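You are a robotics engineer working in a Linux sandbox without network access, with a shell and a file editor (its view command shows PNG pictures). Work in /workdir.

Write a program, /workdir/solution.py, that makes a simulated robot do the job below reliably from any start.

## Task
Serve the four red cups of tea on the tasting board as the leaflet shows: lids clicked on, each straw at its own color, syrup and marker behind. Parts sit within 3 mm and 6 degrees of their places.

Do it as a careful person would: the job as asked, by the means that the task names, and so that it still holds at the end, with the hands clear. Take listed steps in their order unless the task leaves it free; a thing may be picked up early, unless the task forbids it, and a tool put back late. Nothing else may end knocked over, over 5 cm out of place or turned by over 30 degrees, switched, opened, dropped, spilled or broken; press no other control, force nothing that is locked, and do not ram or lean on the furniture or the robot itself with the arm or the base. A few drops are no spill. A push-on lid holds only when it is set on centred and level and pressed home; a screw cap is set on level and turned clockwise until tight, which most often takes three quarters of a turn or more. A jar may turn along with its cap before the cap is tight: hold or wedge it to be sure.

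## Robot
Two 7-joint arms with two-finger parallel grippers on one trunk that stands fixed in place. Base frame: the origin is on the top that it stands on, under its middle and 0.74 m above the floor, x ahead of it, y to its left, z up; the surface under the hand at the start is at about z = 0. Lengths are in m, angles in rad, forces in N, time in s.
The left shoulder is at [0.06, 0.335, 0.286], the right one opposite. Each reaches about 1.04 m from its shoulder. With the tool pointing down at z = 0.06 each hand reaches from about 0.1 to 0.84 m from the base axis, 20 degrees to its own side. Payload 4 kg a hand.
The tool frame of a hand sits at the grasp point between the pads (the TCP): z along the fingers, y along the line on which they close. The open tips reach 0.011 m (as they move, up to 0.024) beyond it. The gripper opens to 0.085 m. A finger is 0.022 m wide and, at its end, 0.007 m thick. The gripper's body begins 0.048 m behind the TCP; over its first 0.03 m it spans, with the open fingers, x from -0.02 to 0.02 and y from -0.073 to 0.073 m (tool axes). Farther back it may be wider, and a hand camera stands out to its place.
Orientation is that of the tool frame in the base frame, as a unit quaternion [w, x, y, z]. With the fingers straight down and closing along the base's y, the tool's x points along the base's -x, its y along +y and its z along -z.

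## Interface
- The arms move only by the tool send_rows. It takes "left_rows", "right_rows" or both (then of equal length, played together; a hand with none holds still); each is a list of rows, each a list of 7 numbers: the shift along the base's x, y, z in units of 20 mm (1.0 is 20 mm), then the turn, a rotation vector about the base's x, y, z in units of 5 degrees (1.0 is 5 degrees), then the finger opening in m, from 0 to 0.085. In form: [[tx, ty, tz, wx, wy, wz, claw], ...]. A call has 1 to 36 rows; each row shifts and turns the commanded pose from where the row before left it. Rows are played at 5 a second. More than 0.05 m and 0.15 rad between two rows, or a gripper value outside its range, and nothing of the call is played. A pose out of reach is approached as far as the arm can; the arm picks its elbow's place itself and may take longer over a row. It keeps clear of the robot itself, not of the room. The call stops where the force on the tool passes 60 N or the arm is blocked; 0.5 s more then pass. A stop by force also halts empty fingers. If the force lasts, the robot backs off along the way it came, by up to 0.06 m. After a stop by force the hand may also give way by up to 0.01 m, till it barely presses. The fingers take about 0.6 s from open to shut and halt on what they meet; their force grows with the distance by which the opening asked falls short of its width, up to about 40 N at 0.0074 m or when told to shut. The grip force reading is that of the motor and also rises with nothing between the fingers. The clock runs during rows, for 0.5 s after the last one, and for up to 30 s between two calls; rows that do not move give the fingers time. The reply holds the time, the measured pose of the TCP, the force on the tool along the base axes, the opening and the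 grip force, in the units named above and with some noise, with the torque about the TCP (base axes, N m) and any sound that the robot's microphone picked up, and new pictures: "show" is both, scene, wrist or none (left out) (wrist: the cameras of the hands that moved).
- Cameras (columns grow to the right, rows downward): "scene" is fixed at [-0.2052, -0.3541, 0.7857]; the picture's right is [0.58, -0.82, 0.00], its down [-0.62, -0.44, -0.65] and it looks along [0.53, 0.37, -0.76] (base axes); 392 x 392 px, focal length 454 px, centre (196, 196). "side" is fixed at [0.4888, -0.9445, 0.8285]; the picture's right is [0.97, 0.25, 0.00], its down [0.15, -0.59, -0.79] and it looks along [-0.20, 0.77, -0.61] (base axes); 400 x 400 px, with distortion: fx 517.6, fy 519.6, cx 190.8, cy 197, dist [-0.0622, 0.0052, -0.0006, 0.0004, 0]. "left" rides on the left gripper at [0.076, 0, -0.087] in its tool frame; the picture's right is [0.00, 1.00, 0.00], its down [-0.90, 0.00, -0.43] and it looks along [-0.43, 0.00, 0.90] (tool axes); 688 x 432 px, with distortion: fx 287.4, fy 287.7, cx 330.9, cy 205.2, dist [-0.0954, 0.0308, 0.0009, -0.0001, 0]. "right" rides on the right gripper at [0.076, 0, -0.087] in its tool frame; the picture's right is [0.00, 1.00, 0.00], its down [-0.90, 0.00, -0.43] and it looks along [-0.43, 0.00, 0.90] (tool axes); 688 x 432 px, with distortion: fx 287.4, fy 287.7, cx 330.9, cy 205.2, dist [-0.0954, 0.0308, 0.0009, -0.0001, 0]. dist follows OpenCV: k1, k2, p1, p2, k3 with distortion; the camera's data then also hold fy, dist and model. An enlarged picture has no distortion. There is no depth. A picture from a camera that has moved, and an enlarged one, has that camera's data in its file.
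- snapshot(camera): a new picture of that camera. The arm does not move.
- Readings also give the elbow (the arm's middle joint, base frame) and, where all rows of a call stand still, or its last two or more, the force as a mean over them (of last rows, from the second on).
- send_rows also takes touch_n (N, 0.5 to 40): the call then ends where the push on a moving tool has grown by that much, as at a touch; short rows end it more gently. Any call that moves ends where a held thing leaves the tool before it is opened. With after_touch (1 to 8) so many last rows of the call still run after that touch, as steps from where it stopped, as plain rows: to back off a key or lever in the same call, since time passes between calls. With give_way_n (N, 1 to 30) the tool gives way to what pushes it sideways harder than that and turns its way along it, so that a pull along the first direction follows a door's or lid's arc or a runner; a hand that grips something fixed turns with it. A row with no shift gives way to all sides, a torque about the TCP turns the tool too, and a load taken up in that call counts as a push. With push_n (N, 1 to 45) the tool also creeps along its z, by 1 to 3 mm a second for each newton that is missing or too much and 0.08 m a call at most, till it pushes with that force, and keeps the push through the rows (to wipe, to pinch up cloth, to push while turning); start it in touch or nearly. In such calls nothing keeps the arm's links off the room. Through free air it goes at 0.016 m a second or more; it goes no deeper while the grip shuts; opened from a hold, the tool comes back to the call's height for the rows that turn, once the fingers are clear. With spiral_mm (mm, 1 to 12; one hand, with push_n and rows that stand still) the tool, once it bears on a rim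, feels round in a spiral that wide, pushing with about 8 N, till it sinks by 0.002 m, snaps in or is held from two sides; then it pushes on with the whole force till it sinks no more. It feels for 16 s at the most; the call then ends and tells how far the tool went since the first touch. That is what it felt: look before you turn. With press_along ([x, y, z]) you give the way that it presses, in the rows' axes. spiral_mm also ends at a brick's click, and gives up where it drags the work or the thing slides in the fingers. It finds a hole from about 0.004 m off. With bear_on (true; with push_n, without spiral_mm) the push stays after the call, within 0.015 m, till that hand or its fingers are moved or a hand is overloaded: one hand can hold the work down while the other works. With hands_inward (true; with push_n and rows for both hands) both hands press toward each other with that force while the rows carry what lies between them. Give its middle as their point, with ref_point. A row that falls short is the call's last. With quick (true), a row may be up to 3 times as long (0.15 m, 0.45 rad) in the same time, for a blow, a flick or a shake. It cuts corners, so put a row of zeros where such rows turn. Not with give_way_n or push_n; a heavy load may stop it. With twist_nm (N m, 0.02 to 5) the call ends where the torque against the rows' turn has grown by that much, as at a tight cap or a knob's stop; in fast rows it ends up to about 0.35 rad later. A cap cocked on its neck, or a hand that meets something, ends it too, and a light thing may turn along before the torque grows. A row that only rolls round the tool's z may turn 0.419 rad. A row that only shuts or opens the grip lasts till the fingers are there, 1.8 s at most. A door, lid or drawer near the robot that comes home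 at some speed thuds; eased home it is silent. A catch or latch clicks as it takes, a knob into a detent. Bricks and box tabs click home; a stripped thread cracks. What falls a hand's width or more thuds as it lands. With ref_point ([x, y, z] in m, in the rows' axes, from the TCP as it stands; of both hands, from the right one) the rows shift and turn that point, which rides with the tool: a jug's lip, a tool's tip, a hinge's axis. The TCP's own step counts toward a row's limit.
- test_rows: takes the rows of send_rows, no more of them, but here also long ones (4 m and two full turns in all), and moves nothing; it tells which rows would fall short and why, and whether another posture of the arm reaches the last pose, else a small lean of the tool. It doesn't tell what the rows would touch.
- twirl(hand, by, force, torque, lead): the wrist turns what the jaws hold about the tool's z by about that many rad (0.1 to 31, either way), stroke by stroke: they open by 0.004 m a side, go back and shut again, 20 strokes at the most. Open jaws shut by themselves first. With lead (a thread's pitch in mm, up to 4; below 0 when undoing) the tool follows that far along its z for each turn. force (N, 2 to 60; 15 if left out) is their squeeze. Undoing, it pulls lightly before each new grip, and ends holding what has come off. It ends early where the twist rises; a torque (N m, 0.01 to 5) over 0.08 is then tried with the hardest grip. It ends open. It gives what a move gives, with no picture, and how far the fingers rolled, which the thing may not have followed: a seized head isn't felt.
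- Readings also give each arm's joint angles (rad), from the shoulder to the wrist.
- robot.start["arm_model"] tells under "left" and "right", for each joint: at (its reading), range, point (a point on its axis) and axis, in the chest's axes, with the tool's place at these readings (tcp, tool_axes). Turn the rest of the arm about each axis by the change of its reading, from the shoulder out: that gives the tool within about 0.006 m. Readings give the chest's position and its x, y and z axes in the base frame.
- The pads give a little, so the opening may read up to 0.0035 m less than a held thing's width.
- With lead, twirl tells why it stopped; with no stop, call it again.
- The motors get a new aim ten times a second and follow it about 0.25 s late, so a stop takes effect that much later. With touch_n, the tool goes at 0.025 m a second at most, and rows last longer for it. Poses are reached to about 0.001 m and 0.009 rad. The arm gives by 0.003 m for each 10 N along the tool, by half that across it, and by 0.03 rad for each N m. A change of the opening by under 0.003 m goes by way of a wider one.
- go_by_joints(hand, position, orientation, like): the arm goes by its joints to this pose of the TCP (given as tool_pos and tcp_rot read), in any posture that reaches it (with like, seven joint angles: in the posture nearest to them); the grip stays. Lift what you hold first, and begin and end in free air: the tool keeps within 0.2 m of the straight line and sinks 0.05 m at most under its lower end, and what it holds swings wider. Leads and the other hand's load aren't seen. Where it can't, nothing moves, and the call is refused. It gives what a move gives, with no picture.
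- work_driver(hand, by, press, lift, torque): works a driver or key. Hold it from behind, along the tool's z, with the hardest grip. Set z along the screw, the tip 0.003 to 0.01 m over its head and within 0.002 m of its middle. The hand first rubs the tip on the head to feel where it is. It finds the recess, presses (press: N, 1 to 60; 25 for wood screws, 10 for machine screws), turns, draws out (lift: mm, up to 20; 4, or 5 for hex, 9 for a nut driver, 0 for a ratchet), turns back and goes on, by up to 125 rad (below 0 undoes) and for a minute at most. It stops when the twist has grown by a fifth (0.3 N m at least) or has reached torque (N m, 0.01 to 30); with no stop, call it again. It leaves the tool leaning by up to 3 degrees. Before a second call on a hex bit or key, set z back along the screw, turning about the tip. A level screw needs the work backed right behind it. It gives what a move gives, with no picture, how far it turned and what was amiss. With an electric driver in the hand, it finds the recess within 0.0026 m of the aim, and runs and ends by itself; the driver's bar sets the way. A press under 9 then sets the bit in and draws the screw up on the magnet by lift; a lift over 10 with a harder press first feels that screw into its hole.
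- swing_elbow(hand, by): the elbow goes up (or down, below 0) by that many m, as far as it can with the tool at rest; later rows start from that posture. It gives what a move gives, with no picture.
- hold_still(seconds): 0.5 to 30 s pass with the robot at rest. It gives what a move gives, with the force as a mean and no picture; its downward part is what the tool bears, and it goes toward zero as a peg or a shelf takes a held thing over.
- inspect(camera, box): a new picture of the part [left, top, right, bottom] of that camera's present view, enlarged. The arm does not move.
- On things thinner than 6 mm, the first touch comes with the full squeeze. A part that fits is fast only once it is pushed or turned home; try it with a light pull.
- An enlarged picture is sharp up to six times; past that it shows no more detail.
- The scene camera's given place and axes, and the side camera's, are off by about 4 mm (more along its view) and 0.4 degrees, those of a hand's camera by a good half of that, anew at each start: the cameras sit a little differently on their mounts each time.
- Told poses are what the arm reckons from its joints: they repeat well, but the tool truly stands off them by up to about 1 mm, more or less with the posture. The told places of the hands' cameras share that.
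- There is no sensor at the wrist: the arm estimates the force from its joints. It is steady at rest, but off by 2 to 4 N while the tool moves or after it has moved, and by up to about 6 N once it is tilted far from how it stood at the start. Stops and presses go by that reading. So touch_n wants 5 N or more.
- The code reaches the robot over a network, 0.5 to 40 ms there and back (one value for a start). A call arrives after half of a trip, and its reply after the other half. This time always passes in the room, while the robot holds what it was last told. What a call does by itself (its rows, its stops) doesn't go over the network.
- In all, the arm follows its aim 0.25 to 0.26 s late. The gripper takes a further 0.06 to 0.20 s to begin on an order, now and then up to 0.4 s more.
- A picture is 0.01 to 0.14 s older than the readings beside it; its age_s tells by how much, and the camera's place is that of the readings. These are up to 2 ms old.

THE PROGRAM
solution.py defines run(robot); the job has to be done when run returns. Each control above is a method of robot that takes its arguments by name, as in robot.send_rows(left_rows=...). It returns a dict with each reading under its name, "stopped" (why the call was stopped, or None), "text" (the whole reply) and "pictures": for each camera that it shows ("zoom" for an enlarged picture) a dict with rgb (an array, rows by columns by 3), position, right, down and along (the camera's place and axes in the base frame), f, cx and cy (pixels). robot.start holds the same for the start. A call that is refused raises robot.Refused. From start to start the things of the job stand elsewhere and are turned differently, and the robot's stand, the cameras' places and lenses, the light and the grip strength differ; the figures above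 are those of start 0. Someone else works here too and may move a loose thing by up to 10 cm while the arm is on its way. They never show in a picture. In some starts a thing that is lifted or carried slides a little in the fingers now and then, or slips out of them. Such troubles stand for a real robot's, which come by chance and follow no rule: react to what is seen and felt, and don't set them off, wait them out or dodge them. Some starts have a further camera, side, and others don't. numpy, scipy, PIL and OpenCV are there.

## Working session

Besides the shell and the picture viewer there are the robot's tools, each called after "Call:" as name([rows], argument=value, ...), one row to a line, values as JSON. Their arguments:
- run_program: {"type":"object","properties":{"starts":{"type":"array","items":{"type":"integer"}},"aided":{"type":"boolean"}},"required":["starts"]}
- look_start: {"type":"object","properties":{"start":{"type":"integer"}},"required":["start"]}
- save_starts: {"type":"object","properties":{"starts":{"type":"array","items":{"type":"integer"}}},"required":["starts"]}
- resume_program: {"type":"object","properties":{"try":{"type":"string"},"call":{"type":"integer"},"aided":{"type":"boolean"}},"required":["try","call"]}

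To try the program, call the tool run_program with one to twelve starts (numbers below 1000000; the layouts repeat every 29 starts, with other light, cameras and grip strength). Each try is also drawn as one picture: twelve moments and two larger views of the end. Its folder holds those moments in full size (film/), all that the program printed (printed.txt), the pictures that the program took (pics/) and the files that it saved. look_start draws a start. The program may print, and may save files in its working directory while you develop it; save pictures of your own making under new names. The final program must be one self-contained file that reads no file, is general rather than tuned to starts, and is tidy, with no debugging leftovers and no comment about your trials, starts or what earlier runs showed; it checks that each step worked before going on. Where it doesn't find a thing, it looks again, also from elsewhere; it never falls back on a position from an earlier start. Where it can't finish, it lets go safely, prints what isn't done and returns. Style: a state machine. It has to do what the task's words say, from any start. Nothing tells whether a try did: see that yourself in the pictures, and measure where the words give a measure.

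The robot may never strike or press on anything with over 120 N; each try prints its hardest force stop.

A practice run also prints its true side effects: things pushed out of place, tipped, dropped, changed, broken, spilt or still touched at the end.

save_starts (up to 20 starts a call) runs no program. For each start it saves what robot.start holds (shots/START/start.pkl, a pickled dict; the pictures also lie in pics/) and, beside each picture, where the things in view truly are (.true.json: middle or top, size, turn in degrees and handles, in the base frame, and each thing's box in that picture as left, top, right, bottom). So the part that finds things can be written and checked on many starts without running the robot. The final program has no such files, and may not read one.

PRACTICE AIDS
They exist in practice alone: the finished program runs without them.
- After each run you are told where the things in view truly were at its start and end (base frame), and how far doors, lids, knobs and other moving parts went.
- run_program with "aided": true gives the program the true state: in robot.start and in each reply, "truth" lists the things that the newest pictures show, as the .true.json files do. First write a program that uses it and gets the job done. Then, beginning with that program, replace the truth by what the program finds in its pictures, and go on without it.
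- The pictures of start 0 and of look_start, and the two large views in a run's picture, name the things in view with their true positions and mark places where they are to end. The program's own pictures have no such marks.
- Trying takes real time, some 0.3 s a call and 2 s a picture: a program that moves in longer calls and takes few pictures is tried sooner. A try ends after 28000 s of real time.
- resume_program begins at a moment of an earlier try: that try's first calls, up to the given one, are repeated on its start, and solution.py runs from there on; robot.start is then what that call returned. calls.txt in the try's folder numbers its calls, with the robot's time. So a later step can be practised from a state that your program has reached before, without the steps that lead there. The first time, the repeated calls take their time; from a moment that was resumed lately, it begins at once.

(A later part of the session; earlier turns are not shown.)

```bash
cd /workdir && ls && wc -l src/*.py && cat build.sh
```

```text
a.png
b.png
base.py
build.sh
cases.py
dv.py
e1.py
e2.py
ed.py
exp1.py
exp2.py
exp3.py
exp4.py
exp5.py
fin.py
fixl.npy
lay.py
lg.sh
log.txt
m1.py
m2.py
mock.out
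mock.py
off.py
pics
pk.py
rl.sh
runs
scn.py
sheet.py
shots
shp.py
sm.sh
sol.py
solution.py
src
src_021
src_028
start0
t1.py
t10.py
t11.py
t12.py
t13.py
t14.py
t15.pkl
t15.py
t16.py
t17.py
t18.py
t2.py
t3.py
t4.py
t5.py
t6.py
t7.py
t8.py
t9.py
vis0.py
   194 src/a_geometry.py
   145 src/b_pictures.py
   250 src/c_outlines.py
    36 src/d_kinds.py
   240 src/e_search.py
   239 src/f_arm.py
   396 src/g_scene.py
   274 src/h_planner.py
   464 src/k_job.py
    24 src/v_offer.py
     8 src/w_lids.py
    10 src/w_look.py
     2 src/w_sticks.py
     7 src/w_straws.py
    33 src/x_gather.py
    24 src/y_drop.py
    26 src/y_stat.py
   104 src/z_debug.py
  2476 total
#!/bin/bash
# build.sh [extra pieces...] : joins the source pieces into solution.py
cd /workdir; cat src/[a-k]_*.py "$@" > solution.py; cat src/[a-k]_*.py > sol.py
```

```bash
cd /workdir && cat src/a_geometry.py src/b_pictures.py src/c_outlines.py src/d_kinds.py
```

```text
"""Serve a round of tea: cups, lids, straws, syrup and marker go onto the tasting board.

The hand cameras survey the table and are calibrated on the board's rings.  Each part is then
fetched and fitted by the state machine at the end of this file, which looks before every
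grasp and insertion and checks the result afterwards.  Lengths are in m, angles in rad.
"""
import collections
import enum
import functools
import itertools
import math
from dataclasses import dataclass, field, replace
from typing import Callable, NamedTuple

import cv2
import numpy as np
from scipy import ndimage, spatial
from scipy.spatial.transform import Rotation

# ---------------------------------------------------------------------------------------------
# Poses and the shape of the robot
# ---------------------------------------------------------------------------------------------

UP = np.array([0.0, 0.0, 1.0])
FINGERS_DOWN = np.diag([-1.0, 1.0, -1.0])
UPPER_ARM, FOREARM, WRIST_TO_TCP = 0.4208, 0.3143, 0.3095
LINK_RADIUS = 0.05
ARM_STIFFNESS = 3300
FULLY_OPEN = 0.085
PAD_HALF_WIDTH = 0.011
CAMERA_AT = np.array([0.076, 0.0, -0.087])
MAST = (np.array([-0.01, 0.0, 0.12]), np.array([-0.18, 0.0, 0.85]), 0.025)
POST = ((np.zeros(3), np.array([0.0, 0.0, 0.07]), 0.053),
        (np.array([-0.08, 0.0, 0.11]), np.array([0.062, 0.0, 0.11]), 0.033))


def unit(vector):
    return vector / np.linalg.norm(vector, axis=-1, keepdims=True)


def level(angle):
    """The horizontal unit vector at this bearing."""
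    return np.array([math.cos(angle), math.sin(angle), 0.0])


def bearing(vector):
    return math.atan2(vector[1], vector[0])


def apart(a, b):
    """Horizontal distance of two points."""
    return math.hypot(a[0] - b[0], a[1] - b[1])


def at_height(point, z):
    return np.array([point[0], point[1], z])


def turned(rotation_vector):
    return Rotation.from_rotvec(rotation_vector).as_matrix()


def turn_between(axes_from, axes_to):
    return Rotation.from_matrix(axes_to @ axes_from.T).as_rotvec()


class Frame(NamedTuple):
    """Any pose of the TCP."""
    pos: np.ndarray
    axes: np.ndarray


@dataclass(frozen=True, eq=False)
class Pose:
    """A pose of the TCP that closes level.  The camera looks toward yaw; pitch leans the wrist there."""
    pos: np.ndarray
    yaw: float
    pitch: float

    def axes(self):
        cy, sy = math.cos(self.yaw), math.sin(self.yaw)
        cp, sp = math.cos(self.pitch), math.sin(self.pitch)
        return np.array([[cy * cp, -sy, cy * sp],
                         [sy * cp, cy, sy * sp],
                         [-sp, 0.0, cp]]) @ FINGERS_DOWN

    @classmethod
    def nearest(cls, pos, axes):
        yaw = bearing(axes[:, 1]) - math.pi / 2
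        return cls(pos, yaw, math.atan2(-axes[:, 2] @ level(yaw), -axes[2, 2]))

    def moved(self, shift):
        return replace(self, pos=self.pos + shift)

    def lifted_to(self, z):
        return replace(self, pos=at_height(self.pos, max(z, self.pos[2])))

    def carry(self, points):
        """Tool coordinates to base coordinates."""
        return self.pos + points @ self.axes.T


def tip_reach(opening):
    """How far the fingertips stand beyond the TCP; they swing on a 57 mm link."""
    return 0.05715 * math.sqrt(1 - (opening / 0.1143 - 0.0924) ** 2) - 0.0326


def finger_boxes(opening):
    """Corner pairs, in tool coordinates, of boxes round the fingers and their links."""
    tip, half = tip_reach(opening), opening / 2
    boxes = []
    for width, thickness, back, front in ((PAD_HALF_WIDTH, 0.0075, 0.007, 0.0),
                                          (PAD_HALF_WIDTH, 0.014, 0.040, 0.007),
                                          (0.019, 0.034, 0.062, 0.039)):
        boxes.append(((-width, half, tip - back), (width, half + thickness, tip - front)))
        boxes.append(((-width, -half - thickness, tip - back), (width, -half, tip - front)))
    knuckle = 0.066 + 0.1 * opening
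    boxes.append(((-0.02, -knuckle, -0.1), (0.02, knuckle, min(tip - 0.062, -0.046))))
    return np.array(boxes)


@functools.lru_cache(maxsize=None)
def hand_points(opening):
    """Points on the outside of the whole hand, with its cameras, in tool coordinates."""
    body = np.array([((-0.034, -0.034, -0.26), (0.034, 0.034, -0.1)),
                     ((-0.058, -0.018, -0.124), (-0.03, 0.018, -0.084)),
                     ((0.06, -0.018, -0.118), (0.1, 0.018, -0.084)),
                     ((0.034, -0.046, -0.176), (0.082, 0.046, -0.135))])
    points = []
    for low, high in np.concatenate([finger_boxes(opening), body]):
        spacing = 0.007 if high[2] > -0.09 else 0.014
        ticks = [np.linspace(a, b, math.ceil((b - a) / spacing) + 1) for a, b in zip(low, high)]
        grid = np.stack(np.meshgrid(*ticks), -1).reshape(-1, 3)
        points.append(grid[(np.isclose(grid, low) | np.isclose(grid, high)).any(1)])
    return np.concatenate(points)


@dataclass(frozen=True)
class Grip:
    """A way to pinch a part."""
    opening: float          # to go round it
    width: float            # as read when it is held
    squeeze: float          # as asked for to hold it
    heights: tuple          # where along its axis the fingertips may go
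    depths: tuple = (0.0,)  # and how far below that point

    @property
    def tight(self):
        return replace(self, opening=(self.opening + self.width) / 2)

    def points(self):
        """The open hand, and where its fingertips will be when they have closed."""
        tips = [(x, y, tip_reach(self.width)) for x in (-PAD_HALF_WIDTH, PAD_HALF_WIDTH)
                for y in (-self.width / 2, self.width / 2)]
        return np.concatenate([hand_points(self.opening), tips])


def distance_to_rod(points, start, end, radius):
    along = np.clip((points - start) @ (end - start) / np.sum((end - start) ** 2), 0, 1)
    return np.linalg.norm(points - start - along[:, None] * (end - start), axis=1) - radius


@dataclass
class Block:
    """An obstacle that stands on the table: a rectangle in plan, grown by a radius."""
    centre: np.ndarray
    top: float
    radius: float = 0.0
    half_size: tuple = (0.0, 0.0)
    yaw: float = 0.0

    def distance(self, points):
        c, s = math.cos(self.yaw), math.sin(self.yaw)
        dx, dy = points[:, 0] - self.centre[0], points[:, 1] - self.centre[1]
        beside = np.hypot(np.maximum(np.abs(c * dx + s * dy) - self.half_size[0], 0),
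                          np.maximum(np.abs(c * dy - s * dx) - self.half_size[1], 0))
        return np.hypot(np.maximum(beside - self.radius, 0),
                        np.maximum(points[:, 2] - self.top, 0))

    def hides(self, points, eye):
        """Which of the points lie behind the block or down in one of its holes."""
        share = (self.top - 0.002 - points[:, 2:]) / (eye[2] - points[:, 2:])
        return (share[:, 0] > 0) & np.any([self.distance(points + part * share * (eye - points)) == 0
                                           for part in (0.0, 0.5, 1.0)], axis=0)

    def could_touch(self, point, reach):
        return apart(point, self.centre) < reach + self.radius + math.hypot(*self.half_size)


TABLE = Block(np.zeros(3), 0.0, 2.0)


# ---------------------------------------------------------------------------------------------
# Pictures
# ---------------------------------------------------------------------------------------------

PICTURE_SIZE = np.array([688, 432])
HUES = {"blue": (200, 268), "pink": (290, 362), "green": (75, 135), "yellow": (42, 66)}


@dataclass(frozen=True, eq=False)
class Lens:
    """A camera in the base frame; the columns of axes are its right, down and along."""
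    origin: np.ndarray
    axes: np.ndarray
    focal: np.ndarray
    centre: np.ndarray
    distortion: np.ndarray

    @classmethod
    def of(cls, picture):
        axes = np.transpose([picture["right"], picture["down"], picture["along"]])
        return cls(np.array(picture["position"]), Rotation.from_matrix(axes).as_matrix(),
                   np.array([picture["f"], picture.get("fy", picture["f"])]),
                   np.array([picture["cx"], picture["cy"]]) - 0.5,
                   np.array(picture.get("dist", np.zeros(5)), float))

    def corrected(self, fix):
        """Shifted by fix[:3] and turned by fix[3:], both in its own axes."""
        return replace(self, origin=self.origin + self.axes @ fix[:3],
                       axes=self.axes @ turned(fix[3:]))

    def carried(self, pos, axes):
        """A lens given in tool coordinates, for the tool at this pose."""
        return replace(self, origin=pos + axes @ self.origin, axes=axes @ self.axes)

    def project(self, points):
        seen = (points - self.origin) @ self.axes
        depth = np.maximum(seen[..., 2], 0.001)
        x, y = seen[..., 0] / depth, seen[..., 1] / depth
        k1, k2, p1, p2, k3 = self.distortion
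        r2 = np.minimum(x * x + y * y, 2.6)
        gain = 1 + r2 * (k1 + r2 * (k2 + r2 * k3)) + 2 * (p1 * y + p2 * x).clip(-0.01, 0.01)
        return np.stack([x * gain + p2 * r2, y * gain + p1 * r2], -1) * self.focal + self.centre

    def rays(self, pixels):
        flat = cv2.undistortPoints((pixels - self.centre).reshape(-1, 1, 2) / self.focal,
                                   np.eye(3), self.distortion)[:, 0]
        return np.c_[flat, np.ones(len(flat))] @ self.axes.T

    def box_round(self, points):
        """The part of the picture, in its proportions, that shows these points."""
        pixels = self.project(points)
        low, high = pixels.min(0), pixels.max(0)
        half = PICTURE_SIZE / 2 * np.clip(((high - low) / PICTURE_SIZE).max(), 1 / 6, 1)
        middle = np.clip((low + high) / 2, half, PICTURE_SIZE - half)
        return [round(value) for value in (*(middle - half), *(middle + half))]


def sample(image, pixels):
    """Bilinear samples at an array of pixels with two leading axes; zero off the picture."""
    return cv2.remap(image, pixels.astype(np.float32), None, cv2.INTER_LINEAR)


def ramp(value, low, high):
    return np.clip((value - low) / (high - low), 0, 1)


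class View:
    """A picture from a hand camera, with the state of the hand that took it."""

    def __init__(self, picture, arm):
        self.arm, self.told_lens = arm, Lens.of(picture)
        self.tool_pos, self.tool_axes, self.opening = arm.pos, arm.axes, arm.width
        self.rgb = picture["rgb"].astype(np.float32)

    @property
    def lens(self):
        return self.told_lens.corrected(self.arm.camera_fix)

    def clear(self):
        """1 where the picture shows the room, 0 on the fingers and along its border."""
        rows, columns = self.rgb.shape[:2]
        grid = np.stack(np.meshgrid(np.arange(1.5, columns, 4), np.arange(1.5, rows, 4)), -1)
        rays = self.lens.rays(grid) @ self.tool_axes
        eye = (self.lens.origin - self.tool_pos) @ self.tool_axes
        crossings = (finger_boxes(self.opening) - eye) / rays[:, None, None, :]
        hit = (crossings.min(2).max(-1) < crossings.max(2).min(-1)).any(1)
        mask = cv2.resize((~hit).reshape(grid.shape[:2]).astype(np.uint8), (columns, rows))
        return cv2.erode(mask, np.ones((7, 7)), borderValue=0).astype(np.float32)

    def hsv(self):
        """Hue in degrees, saturation and value, with the camera's colour cast taken out."""
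        gains = self.arm.colour_gains
        balanced = np.minimum(self.smoothed(0.6) * gains / 255, gains.min())
        return cv2.cvtColor(balanced.astype(np.float32), cv2.COLOR_RGB2HSV)

    def grey_gains(self):
        """Channel gains that make the table and the paper in this picture neutral."""
        bright, dim = self.rgb.max(2), self.rgb.min(2)
        grey = np.median(self.rgb[(dim > 0.72 * bright) & (dim > 80) & (bright < 245)], axis=0)
        return grey.mean() / grey

    def tint(self, low, high, saturation):
        """How well each pixel has a hue in this range and this saturation or more; 0 to 1."""
        off = np.abs((self.hsv[..., 0] - (low + high) / 2 + 180) % 360 - 180) - (high - low) / 2
        return (ramp(off, 6, 0) * ramp(self.hsv[..., 1], saturation / 2, saturation)
                * ramp(self.hsv[..., 2], 0.06, 0.12))

    def colours(self):
        """The tints of the four colours that rings and straws come in, as four channels."""
        tints = {name: self.tint(low, high, 0.26) for name, (low, high) in HUES.items()}
        tints["pink"] *= ramp(self.hsv[..., 1], 0.72, 0.58)
        return np.dstack(list(tints.values()))

    def mean_at(self, image, points, blockers=()):
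        """The mean of a map of the picture at those of the points that show."""
        shown = self.shows(points, blockers)
        return shown @ sample(image, self.lens.project(points)[None])[0] / max(shown.sum(), 1)

    def smoothed(self, sigma):
        return cv2.GaussianBlur(self.rgb, (0, 0), sigma)

    def edges_at(self, pixels, normals, inside, blur):
        """How well edges cross the normals at the pixels, with the right side inside; -1 to 1."""
        sigma = max(blur, 0.8)
        image = self.smoothed(sigma)
        across, along = (sample(image, pixels - sigma * step) - sample(image, pixels + sigma * step)
                         for step in (normals, normals[..., ::-1] * (1, -1)))
        across2, along2 = np.sum(across ** 2, -1), np.sum(along ** 2, -1)
        score = (across2 - along2) / (across2 + along2 + 14 ** 2)
        return np.where(np.sum(across * inside, -1) < 0, 0, score) * sample(self.clear, pixels)

    def pixels_per_metre(self, point):
        return self.lens.focal[0] / max((point - self.lens.origin) @ self.lens.axes[:, 2], 0.03)

    def shows(self, points, blockers=()):
        """Which of the points are in the picture, behind no finger and none of the blockers."""
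        lens = self.lens
        shown = sample(self.clear, lens.project(points)[None])[0] > 0.99
        for body in blockers:
            shown &= ~body.hides(points, lens.origin)
        return shown

# ---------------------------------------------------------------------------------------------
# Shapes, and fitting their outlines to pictures
# ---------------------------------------------------------------------------------------------

ANY, BRIGHTER, DARKER, BLUER = (0, 0, 0), (1, 1, 1), (-1, -1, -1), (-1, 1, 1)

# The arc of a circle that counts for an eye above it, and for one below it.
ON_TOP, UNDERNEATH = ("all", "none"), ("none", "all")
TOP_RIM, BOTTOM_RIM = ("all", "near"), ("near", "all")
TOP_END, BOTTOM_END = ("far", "near"), ("near", "far")
BAND = ("near", "near")


class Circle(NamedTuple):
    """An edge round a shape's axis; inside is how its inside differs from its outside."""
    radius: float
    height: float
    arcs: tuple = ON_TOP
    inside: tuple = ANY
    centre: tuple = (0.0, 0.0)
    oval: float = 0.0


class Wall(NamedTuple):
    """A stretch of an upright cylinder or cone, seen by its two sides."""
    radius: float
    bottom: float
    top: float
    flare: float = 0.0


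@dataclass(frozen=True, eq=False)
class Shape:
    """Edges that show in pictures, and the solid as (height, radius) pairs from the foot up."""
    circles: tuple
    walls: tuple = ()
    solid: tuple = ((0.0, 0.0), (0.0001, 0.0))
    hollow_up_to: float = 0.0

    @property
    def height(self):
        return self.solid[-1][0]

    @property
    def radius(self):
        return max(radius for _, radius in self.solid)


@dataclass(frozen=True, eq=False)
class Body:
    """A shape in the base frame; it stands on its foot, along the last of its axes."""
    shape: Shape
    foot: np.ndarray
    axes: np.ndarray = field(default_factory=lambda: np.eye(3))

    @property
    def lean(self):
        return math.acos(np.clip(self.axes[2, 2], -1, 1))

    @property
    def middle(self):
        return self.at(self.shape.height / 2)

    def at(self, height):
        return self.foot + height * self.axes[:, 2]

    def carry(self, points):
        return self.foot + points @ self.axes.T

    def moved(self, twist, pivot):
        """Turned about the pivot by twist[3:], then shifted by twist[:3]."""
        turn = turned(twist[3:])
        return Body(self.shape, pivot + turn @ (self.foot - pivot) + twist[:3], turn @ self.axes)

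    def flipped(self):
        return Body(self.shape, self.at(self.shape.height), self.axes * (1, -1, -1))

    def carried(self, pos, axes):
        """A body given in tool coordinates, for the tool at this pose."""
        return Body(self.shape, pos + axes @ self.foot, axes @ self.axes)

    def relative_to(self, pos, axes):
        return self.carried(-pos @ axes, axes.T)

    def wall(self, heights, eye):
        """Points at these heights on the side that faces the eye."""
        facing = level(bearing((eye - self.foot) @ self.axes))
        radii = np.interp(heights, *zip(*self.shape.solid))
        return self.carry(np.outer(radii, facing) + np.outer(heights, UP))

    def surface(self):
        """Points on the solid."""
        heights = np.linspace(0, self.shape.height, math.ceil(self.shape.height / 0.012) + 1)
        radii = np.interp(heights, *zip(*self.shape.solid))
        spokes = np.array([level(angle) for angle in np.arange(12) * math.tau / 12])
        return self.carry((radii[:, None, None] * spokes + heights[:, None, None] * UP)
                          .reshape(-1, 3))

    def contains(self, point):
        x, y, z = (point - self.foot) @ self.axes
        return math.hypot(x, y) < np.interp(z, *zip(*self.shape.solid), left=0, right=0)

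    def hides(self, points, eye):
        """Which of the points the solid hides from the eye."""
        points, eye = (points - self.foot) @ self.axes, (eye - self.foot) @ self.axes
        heights = np.linspace(self.shape.hollow_up_to, self.shape.height, 32)
        radii = np.interp(heights, *zip(*self.shape.solid))
        share = (heights - points[:, 2:]) / (eye[2] - points[:, 2:])
        crossing = points[:, None, :2] + share[..., None] * (eye - points)[:, None, :2]
        return ((share > 0) & (np.abs(heights - points[:, 2:]) > 0.003)
                & (np.linalg.norm(crossing, axis=2) < radii)).any(1)

    def outline(self, eye):
        """Edge points facing the eye, in own axes: rows of point, tangent, outward, inside."""
        eye = (eye - self.foot) @ self.axes
        rows = []
        for radius, height, arcs, inside, centre, oval in self.shape.circles:
            angles = np.linspace(0, math.tau, int(16 + 1600 * radius), endpoint=False)
            outward = np.stack([np.cos(angles), np.sin(angles), 0 * angles], 1)
            points = radius * outward * (1 + oval, 1 - oval, 1) + (*centre, height)
            facing = np.sum(outward * unit(eye - points), 1)
            edge = np.stack(np.broadcast_arrays(points, np.cross(UP, outward), outward, inside), 1)
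            counts = {"all": facing < 2, "near": facing > 0.03, "far": facing < 0, "none": facing > 2}
            rows.append(edge[counts[arcs[int(eye[2] < height)]]])
        for radius, bottom, top, flare in self.shape.walls:
            grazing = (radius + flare * eye[2]) / math.hypot(*eye[:2])
            heights = np.arange(bottom + 0.001, top, 0.0025)[:, None]
            for side in (-1, 1) if grazing < 0.7 else ():
                outward = level(bearing(eye) + side * math.acos(grazing))
                slope = UP + flare * outward
                rows.append(np.stack(np.broadcast_arrays(radius * outward + heights * slope, slope,
                                                         outward, ANY), 1))
        return np.concatenate(rows)


class Edges:
    """The points of a body's outline that one view shows, and how the picture meets them."""

    def __init__(self, body, view, blockers=()):
        self.view, self.lens = view, view.lens
        outline = body.outline(self.lens.origin)
        shown = view.shows(body.carry(outline[:, 0]), [*blockers, body])
        self.share_shown = shown.mean()
        self.local, tangents, outward, self.inside = outline[shown].transpose(1, 0, 2)
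        self.points = body.carry(self.local)
        self.pixels = self.lens.project(self.points)
        along, across = (self.lens.project(body.carry(self.local + 1e-4 * step)) - self.pixels
                         for step in (tangents, outward))
        normals = unit(along[:, ::-1] * (1, -1))
        self.normals = normals * np.sign(np.sum(normals * across, 1))[:, None]
        self.scale = view.pixels_per_metre(body.middle)

    def agreement(self, points, blur):
        """For each copy of the points, the sum of how well a picture edge runs through them."""
        return self.view.edges_at(self.lens.project(points), self.normals, self.inside,
                                  blur * self.scale).sum(-1)

    def snap(self, reach):
        """Find the picture's edge within reach of each point: sets targets and weights."""
        offsets = np.linspace(-1, 1, 33) * max(reach * self.scale, 2.5)
        step = max(0.00012 * self.scale, 0.7)
        image = self.view.smoothed(step)
        pixels = self.pixels[:, None] + offsets[:, None] * self.normals[:, None]
        change = (sample(image, pixels - step * self.normals[:, None])
                  - sample(image, pixels + step * self.normals[:, None]))
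        strength = np.linalg.norm(change, axis=2)
        strength[np.sum(change * self.inside[:, None], 2) < 0] = 0
        best = np.argmax(strength * np.exp(-np.linspace(-1, 1, 33) ** 2), 1).clip(1, 31)
        rows = np.arange(len(best))
        for _ in range(8):
            best = (best + np.sign(strength[rows, best + 1] - strength[rows, best - 1]).astype(int)
                    * (np.maximum(strength[rows, best + 1], strength[rows, best - 1])
                       > strength[rows, best])).clip(1, 31)
        before, peak, after = (strength[rows, best + k] for k in (-1, 0, 1))
        fine = np.clip((after - before) / (2 * (2 * peak - before - after) + 1e-6), -1, 1)
        found = offsets[best] + fine * (offsets[1] - offsets[0])
        self.targets = self.pixels + found[:, None] * self.normals
        self.weights = ramp(peak, 5, 25) * (peak >= np.maximum(before, after))

    def misses(self, body, lens):
        """Distances of the outline from the snapped edges, in units of their uncertainty."""
        miss = np.sum((lens.project(body.carry(self.local)) - self.targets) * self.normals, 1)
        return self.weights * miss / (0.3 + 0.00008 * self.scale)


class Fit(NamedTuple):
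    body: Body
    support: float


def solve(misses, parameters):
    """Robust Gauss-Newton steps for parameters that are scaled to a prior of one."""
    for _ in range(6):
        miss = misses(parameters)
        slopes = np.stack([(misses(parameters + step) - miss) / 0.001
                           for step in 0.001 * np.eye(len(parameters))], 1)
        weights = 0.25 / (1 + (miss / max(2 * np.median(np.abs(miss)), 0.8)) ** 2)
        parameters = parameters - np.linalg.solve(
            slopes.T @ (weights[:, None] * slopes) + np.eye(len(parameters)),
            slopes.T @ (weights * miss) + parameters)
    return parameters


def fit(body, views, freedom, pivot=None, blockers=()):
    """Fit a body to the views.

    Each row of freedom is a twist by which the body may be off, as one standard deviation.
    The longer ones are searched on a grid first.  The support is the share of the shown outline
    that lies on edges of the pictures.
    """
    pivot = body.foot if pivot is None else pivot

    def edges_of(guess):
        edges = [Edges(guess, view, blockers) for view in views]
        return [e for e in edges if e.share_shown > 0.2]

    edges = edges_of(body)
    if not edges:
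        return Fit(body, 0.0)
    lever = np.linalg.norm(edges[0].points - pivot, axis=1).mean()
    spans = 2.5 * np.linalg.norm(freedom * np.repeat([1, lever], 3), axis=1)
    spacing = max(0.001, (np.prod(2 * spans[spans > 0.003]) / 1500) ** (1 / max(sum(spans > 0.003), 1)))
    grid = np.array(list(itertools.product(*(
        np.linspace(-2.5, 2.5, 2 * round(span / spacing) + 1) if span > 0.003 else [0.0]
        for span in spans))))
    twists = grid @ freedom
    turns = turned(twists[:, 3:])
    scores = sum(e.agreement(pivot + twists[:, None, :3]
                             + np.einsum("kij,nj->kni", turns, e.points - pivot), 0.5 * spacing)
                 for e in edges) / sum(len(e.points) for e in edges)
    parameters = grid[np.argmax(scores - 0.003 * np.sum(grid ** 2, 1))]

    for reach in (1.6 * spacing, 0.001, 0.0006):
        edges = edges_of(body.moved(parameters @ freedom, pivot))
        if not edges:
            return Fit(body, 0.0)
        for e in edges:
            e.snap(reach)
        parameters = solve(lambda p: np.concatenate(
            [e.misses(body.moved(p @ freedom, pivot), e.lens) for e in edges]), parameters)
    body = body.moved(parameters @ freedom, pivot)
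    return Fit(body, sum(e.agreement(body.carry(e.local)[None], 0.0002)[0] for e in edges)
               / sum(len(e.points) for e in edges))


def freedoms(shift, turn=(0, 0, 0), axes=np.eye(3)):
    """Rows of twists for standard deviations along and about the given axes."""
    rows = np.diag([*shift, *turn]) @ np.kron(np.eye(2), axes.T)
    return rows[rows.any(1)]

# ---------------------------------------------------------------------------------------------
# The things of the job
# ---------------------------------------------------------------------------------------------

BOARD_TOP = 0.032
RING_SPOTS = [(0.0, 0.075 * (1.5 - index)) for index in range(4)]
BIG_HOLE_SPOT, SMALL_HOLE_SPOT = (0.068, 0.075), (0.068, -0.075)

RING = Shape((Circle(0.027, 0.0, inside=BLUER), Circle(0.0212, 0.0, inside=(1, -1, -1))))
BIG_HOLE = Shape((Circle(0.015, 0.0, inside=DARKER),))
SMALL_HOLE = Shape((Circle(0.0045, 0.0, inside=DARKER),))
BOARD = Shape(tuple(shape.circles[0]._replace(centre=spot) for shape, spot in (
    *((RING, spot) for spot in RING_SPOTS), (BIG_HOLE, BIG_HOLE_SPOT), (SMALL_HOLE, SMALL_HOLE_SPOT))))

CUP = Shape((Circle(0.0245, 0.0455, ON_TOP, BRIGHTER), Circle(0.0215, 0.0462, ON_TOP, DARKER)),
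            solid=((0.0, 0.015), (0.043, 0.0222), (0.044, 0.0245), (0.047, 0.0245)))
PINCHED_CUP = Shape((*(rim._replace(oval=0.02) for rim in CUP.circles),
                     Circle(0.0155, 0.0005, BOTTOM_END)),
                    (Wall(0.0155, 0.001, 0.025, flare=0.15),), CUP.solid)
LID = Shape((Circle(0.0266, 0.0, BOTTOM_RIM), Circle(0.0266, 0.009, TOP_RIM), Circle(0.023, 0.009),
             Circle(0.0053, 0.013, ON_TOP, DARKER), Circle(0.0255, 0.0075, ("none", "far")),
             Circle(0.0033, 0.0075, UNDERNEATH, DARKER)),
            solid=((0.0, 0.0266), (0.008, 0.0266), (0.0085, 0.0067), (0.013, 0.0067)),
            hollow_up_to=0.006)
STRAW = Shape((Circle(0.00295, 0.0005, BOTTOM_END), Circle(0.003, 0.0948, TOP_END)),
              (Wall(0.00295, 0.001, 0.095),), ((0.0, 0.003), (0.095, 0.003)))
BOTTLE = Shape((Circle(0.014, 0.002, BOTTOM_END), Circle(0.014, 0.0224, BAND),
                Circle(0.014, 0.0463, BAND), Circle(0.009, 0.0611, BAND),
                Circle(0.0089, 0.0753, TOP_END, DARKER)),
               (Wall(0.014, 0.002, 0.053), Wall(0.0089, 0.063, 0.075)),
               ((0.0, 0.014), (0.053, 0.014), (0.0615, 0.009), (0.076, 0.009)))
MARKER = Shape((Circle(0.004, 0.002, BOTTOM_END), Circle(0.0109, 0.079, BOTTOM_END),
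                Circle(0.0107, 0.0981, TOP_END)),
               (Wall(0.004, 0.003, 0.075), Wall(0.0109, 0.079, 0.098)),
               ((0.0, 0.004), (0.075, 0.004), (0.079, 0.011), (0.1, 0.011)))
```

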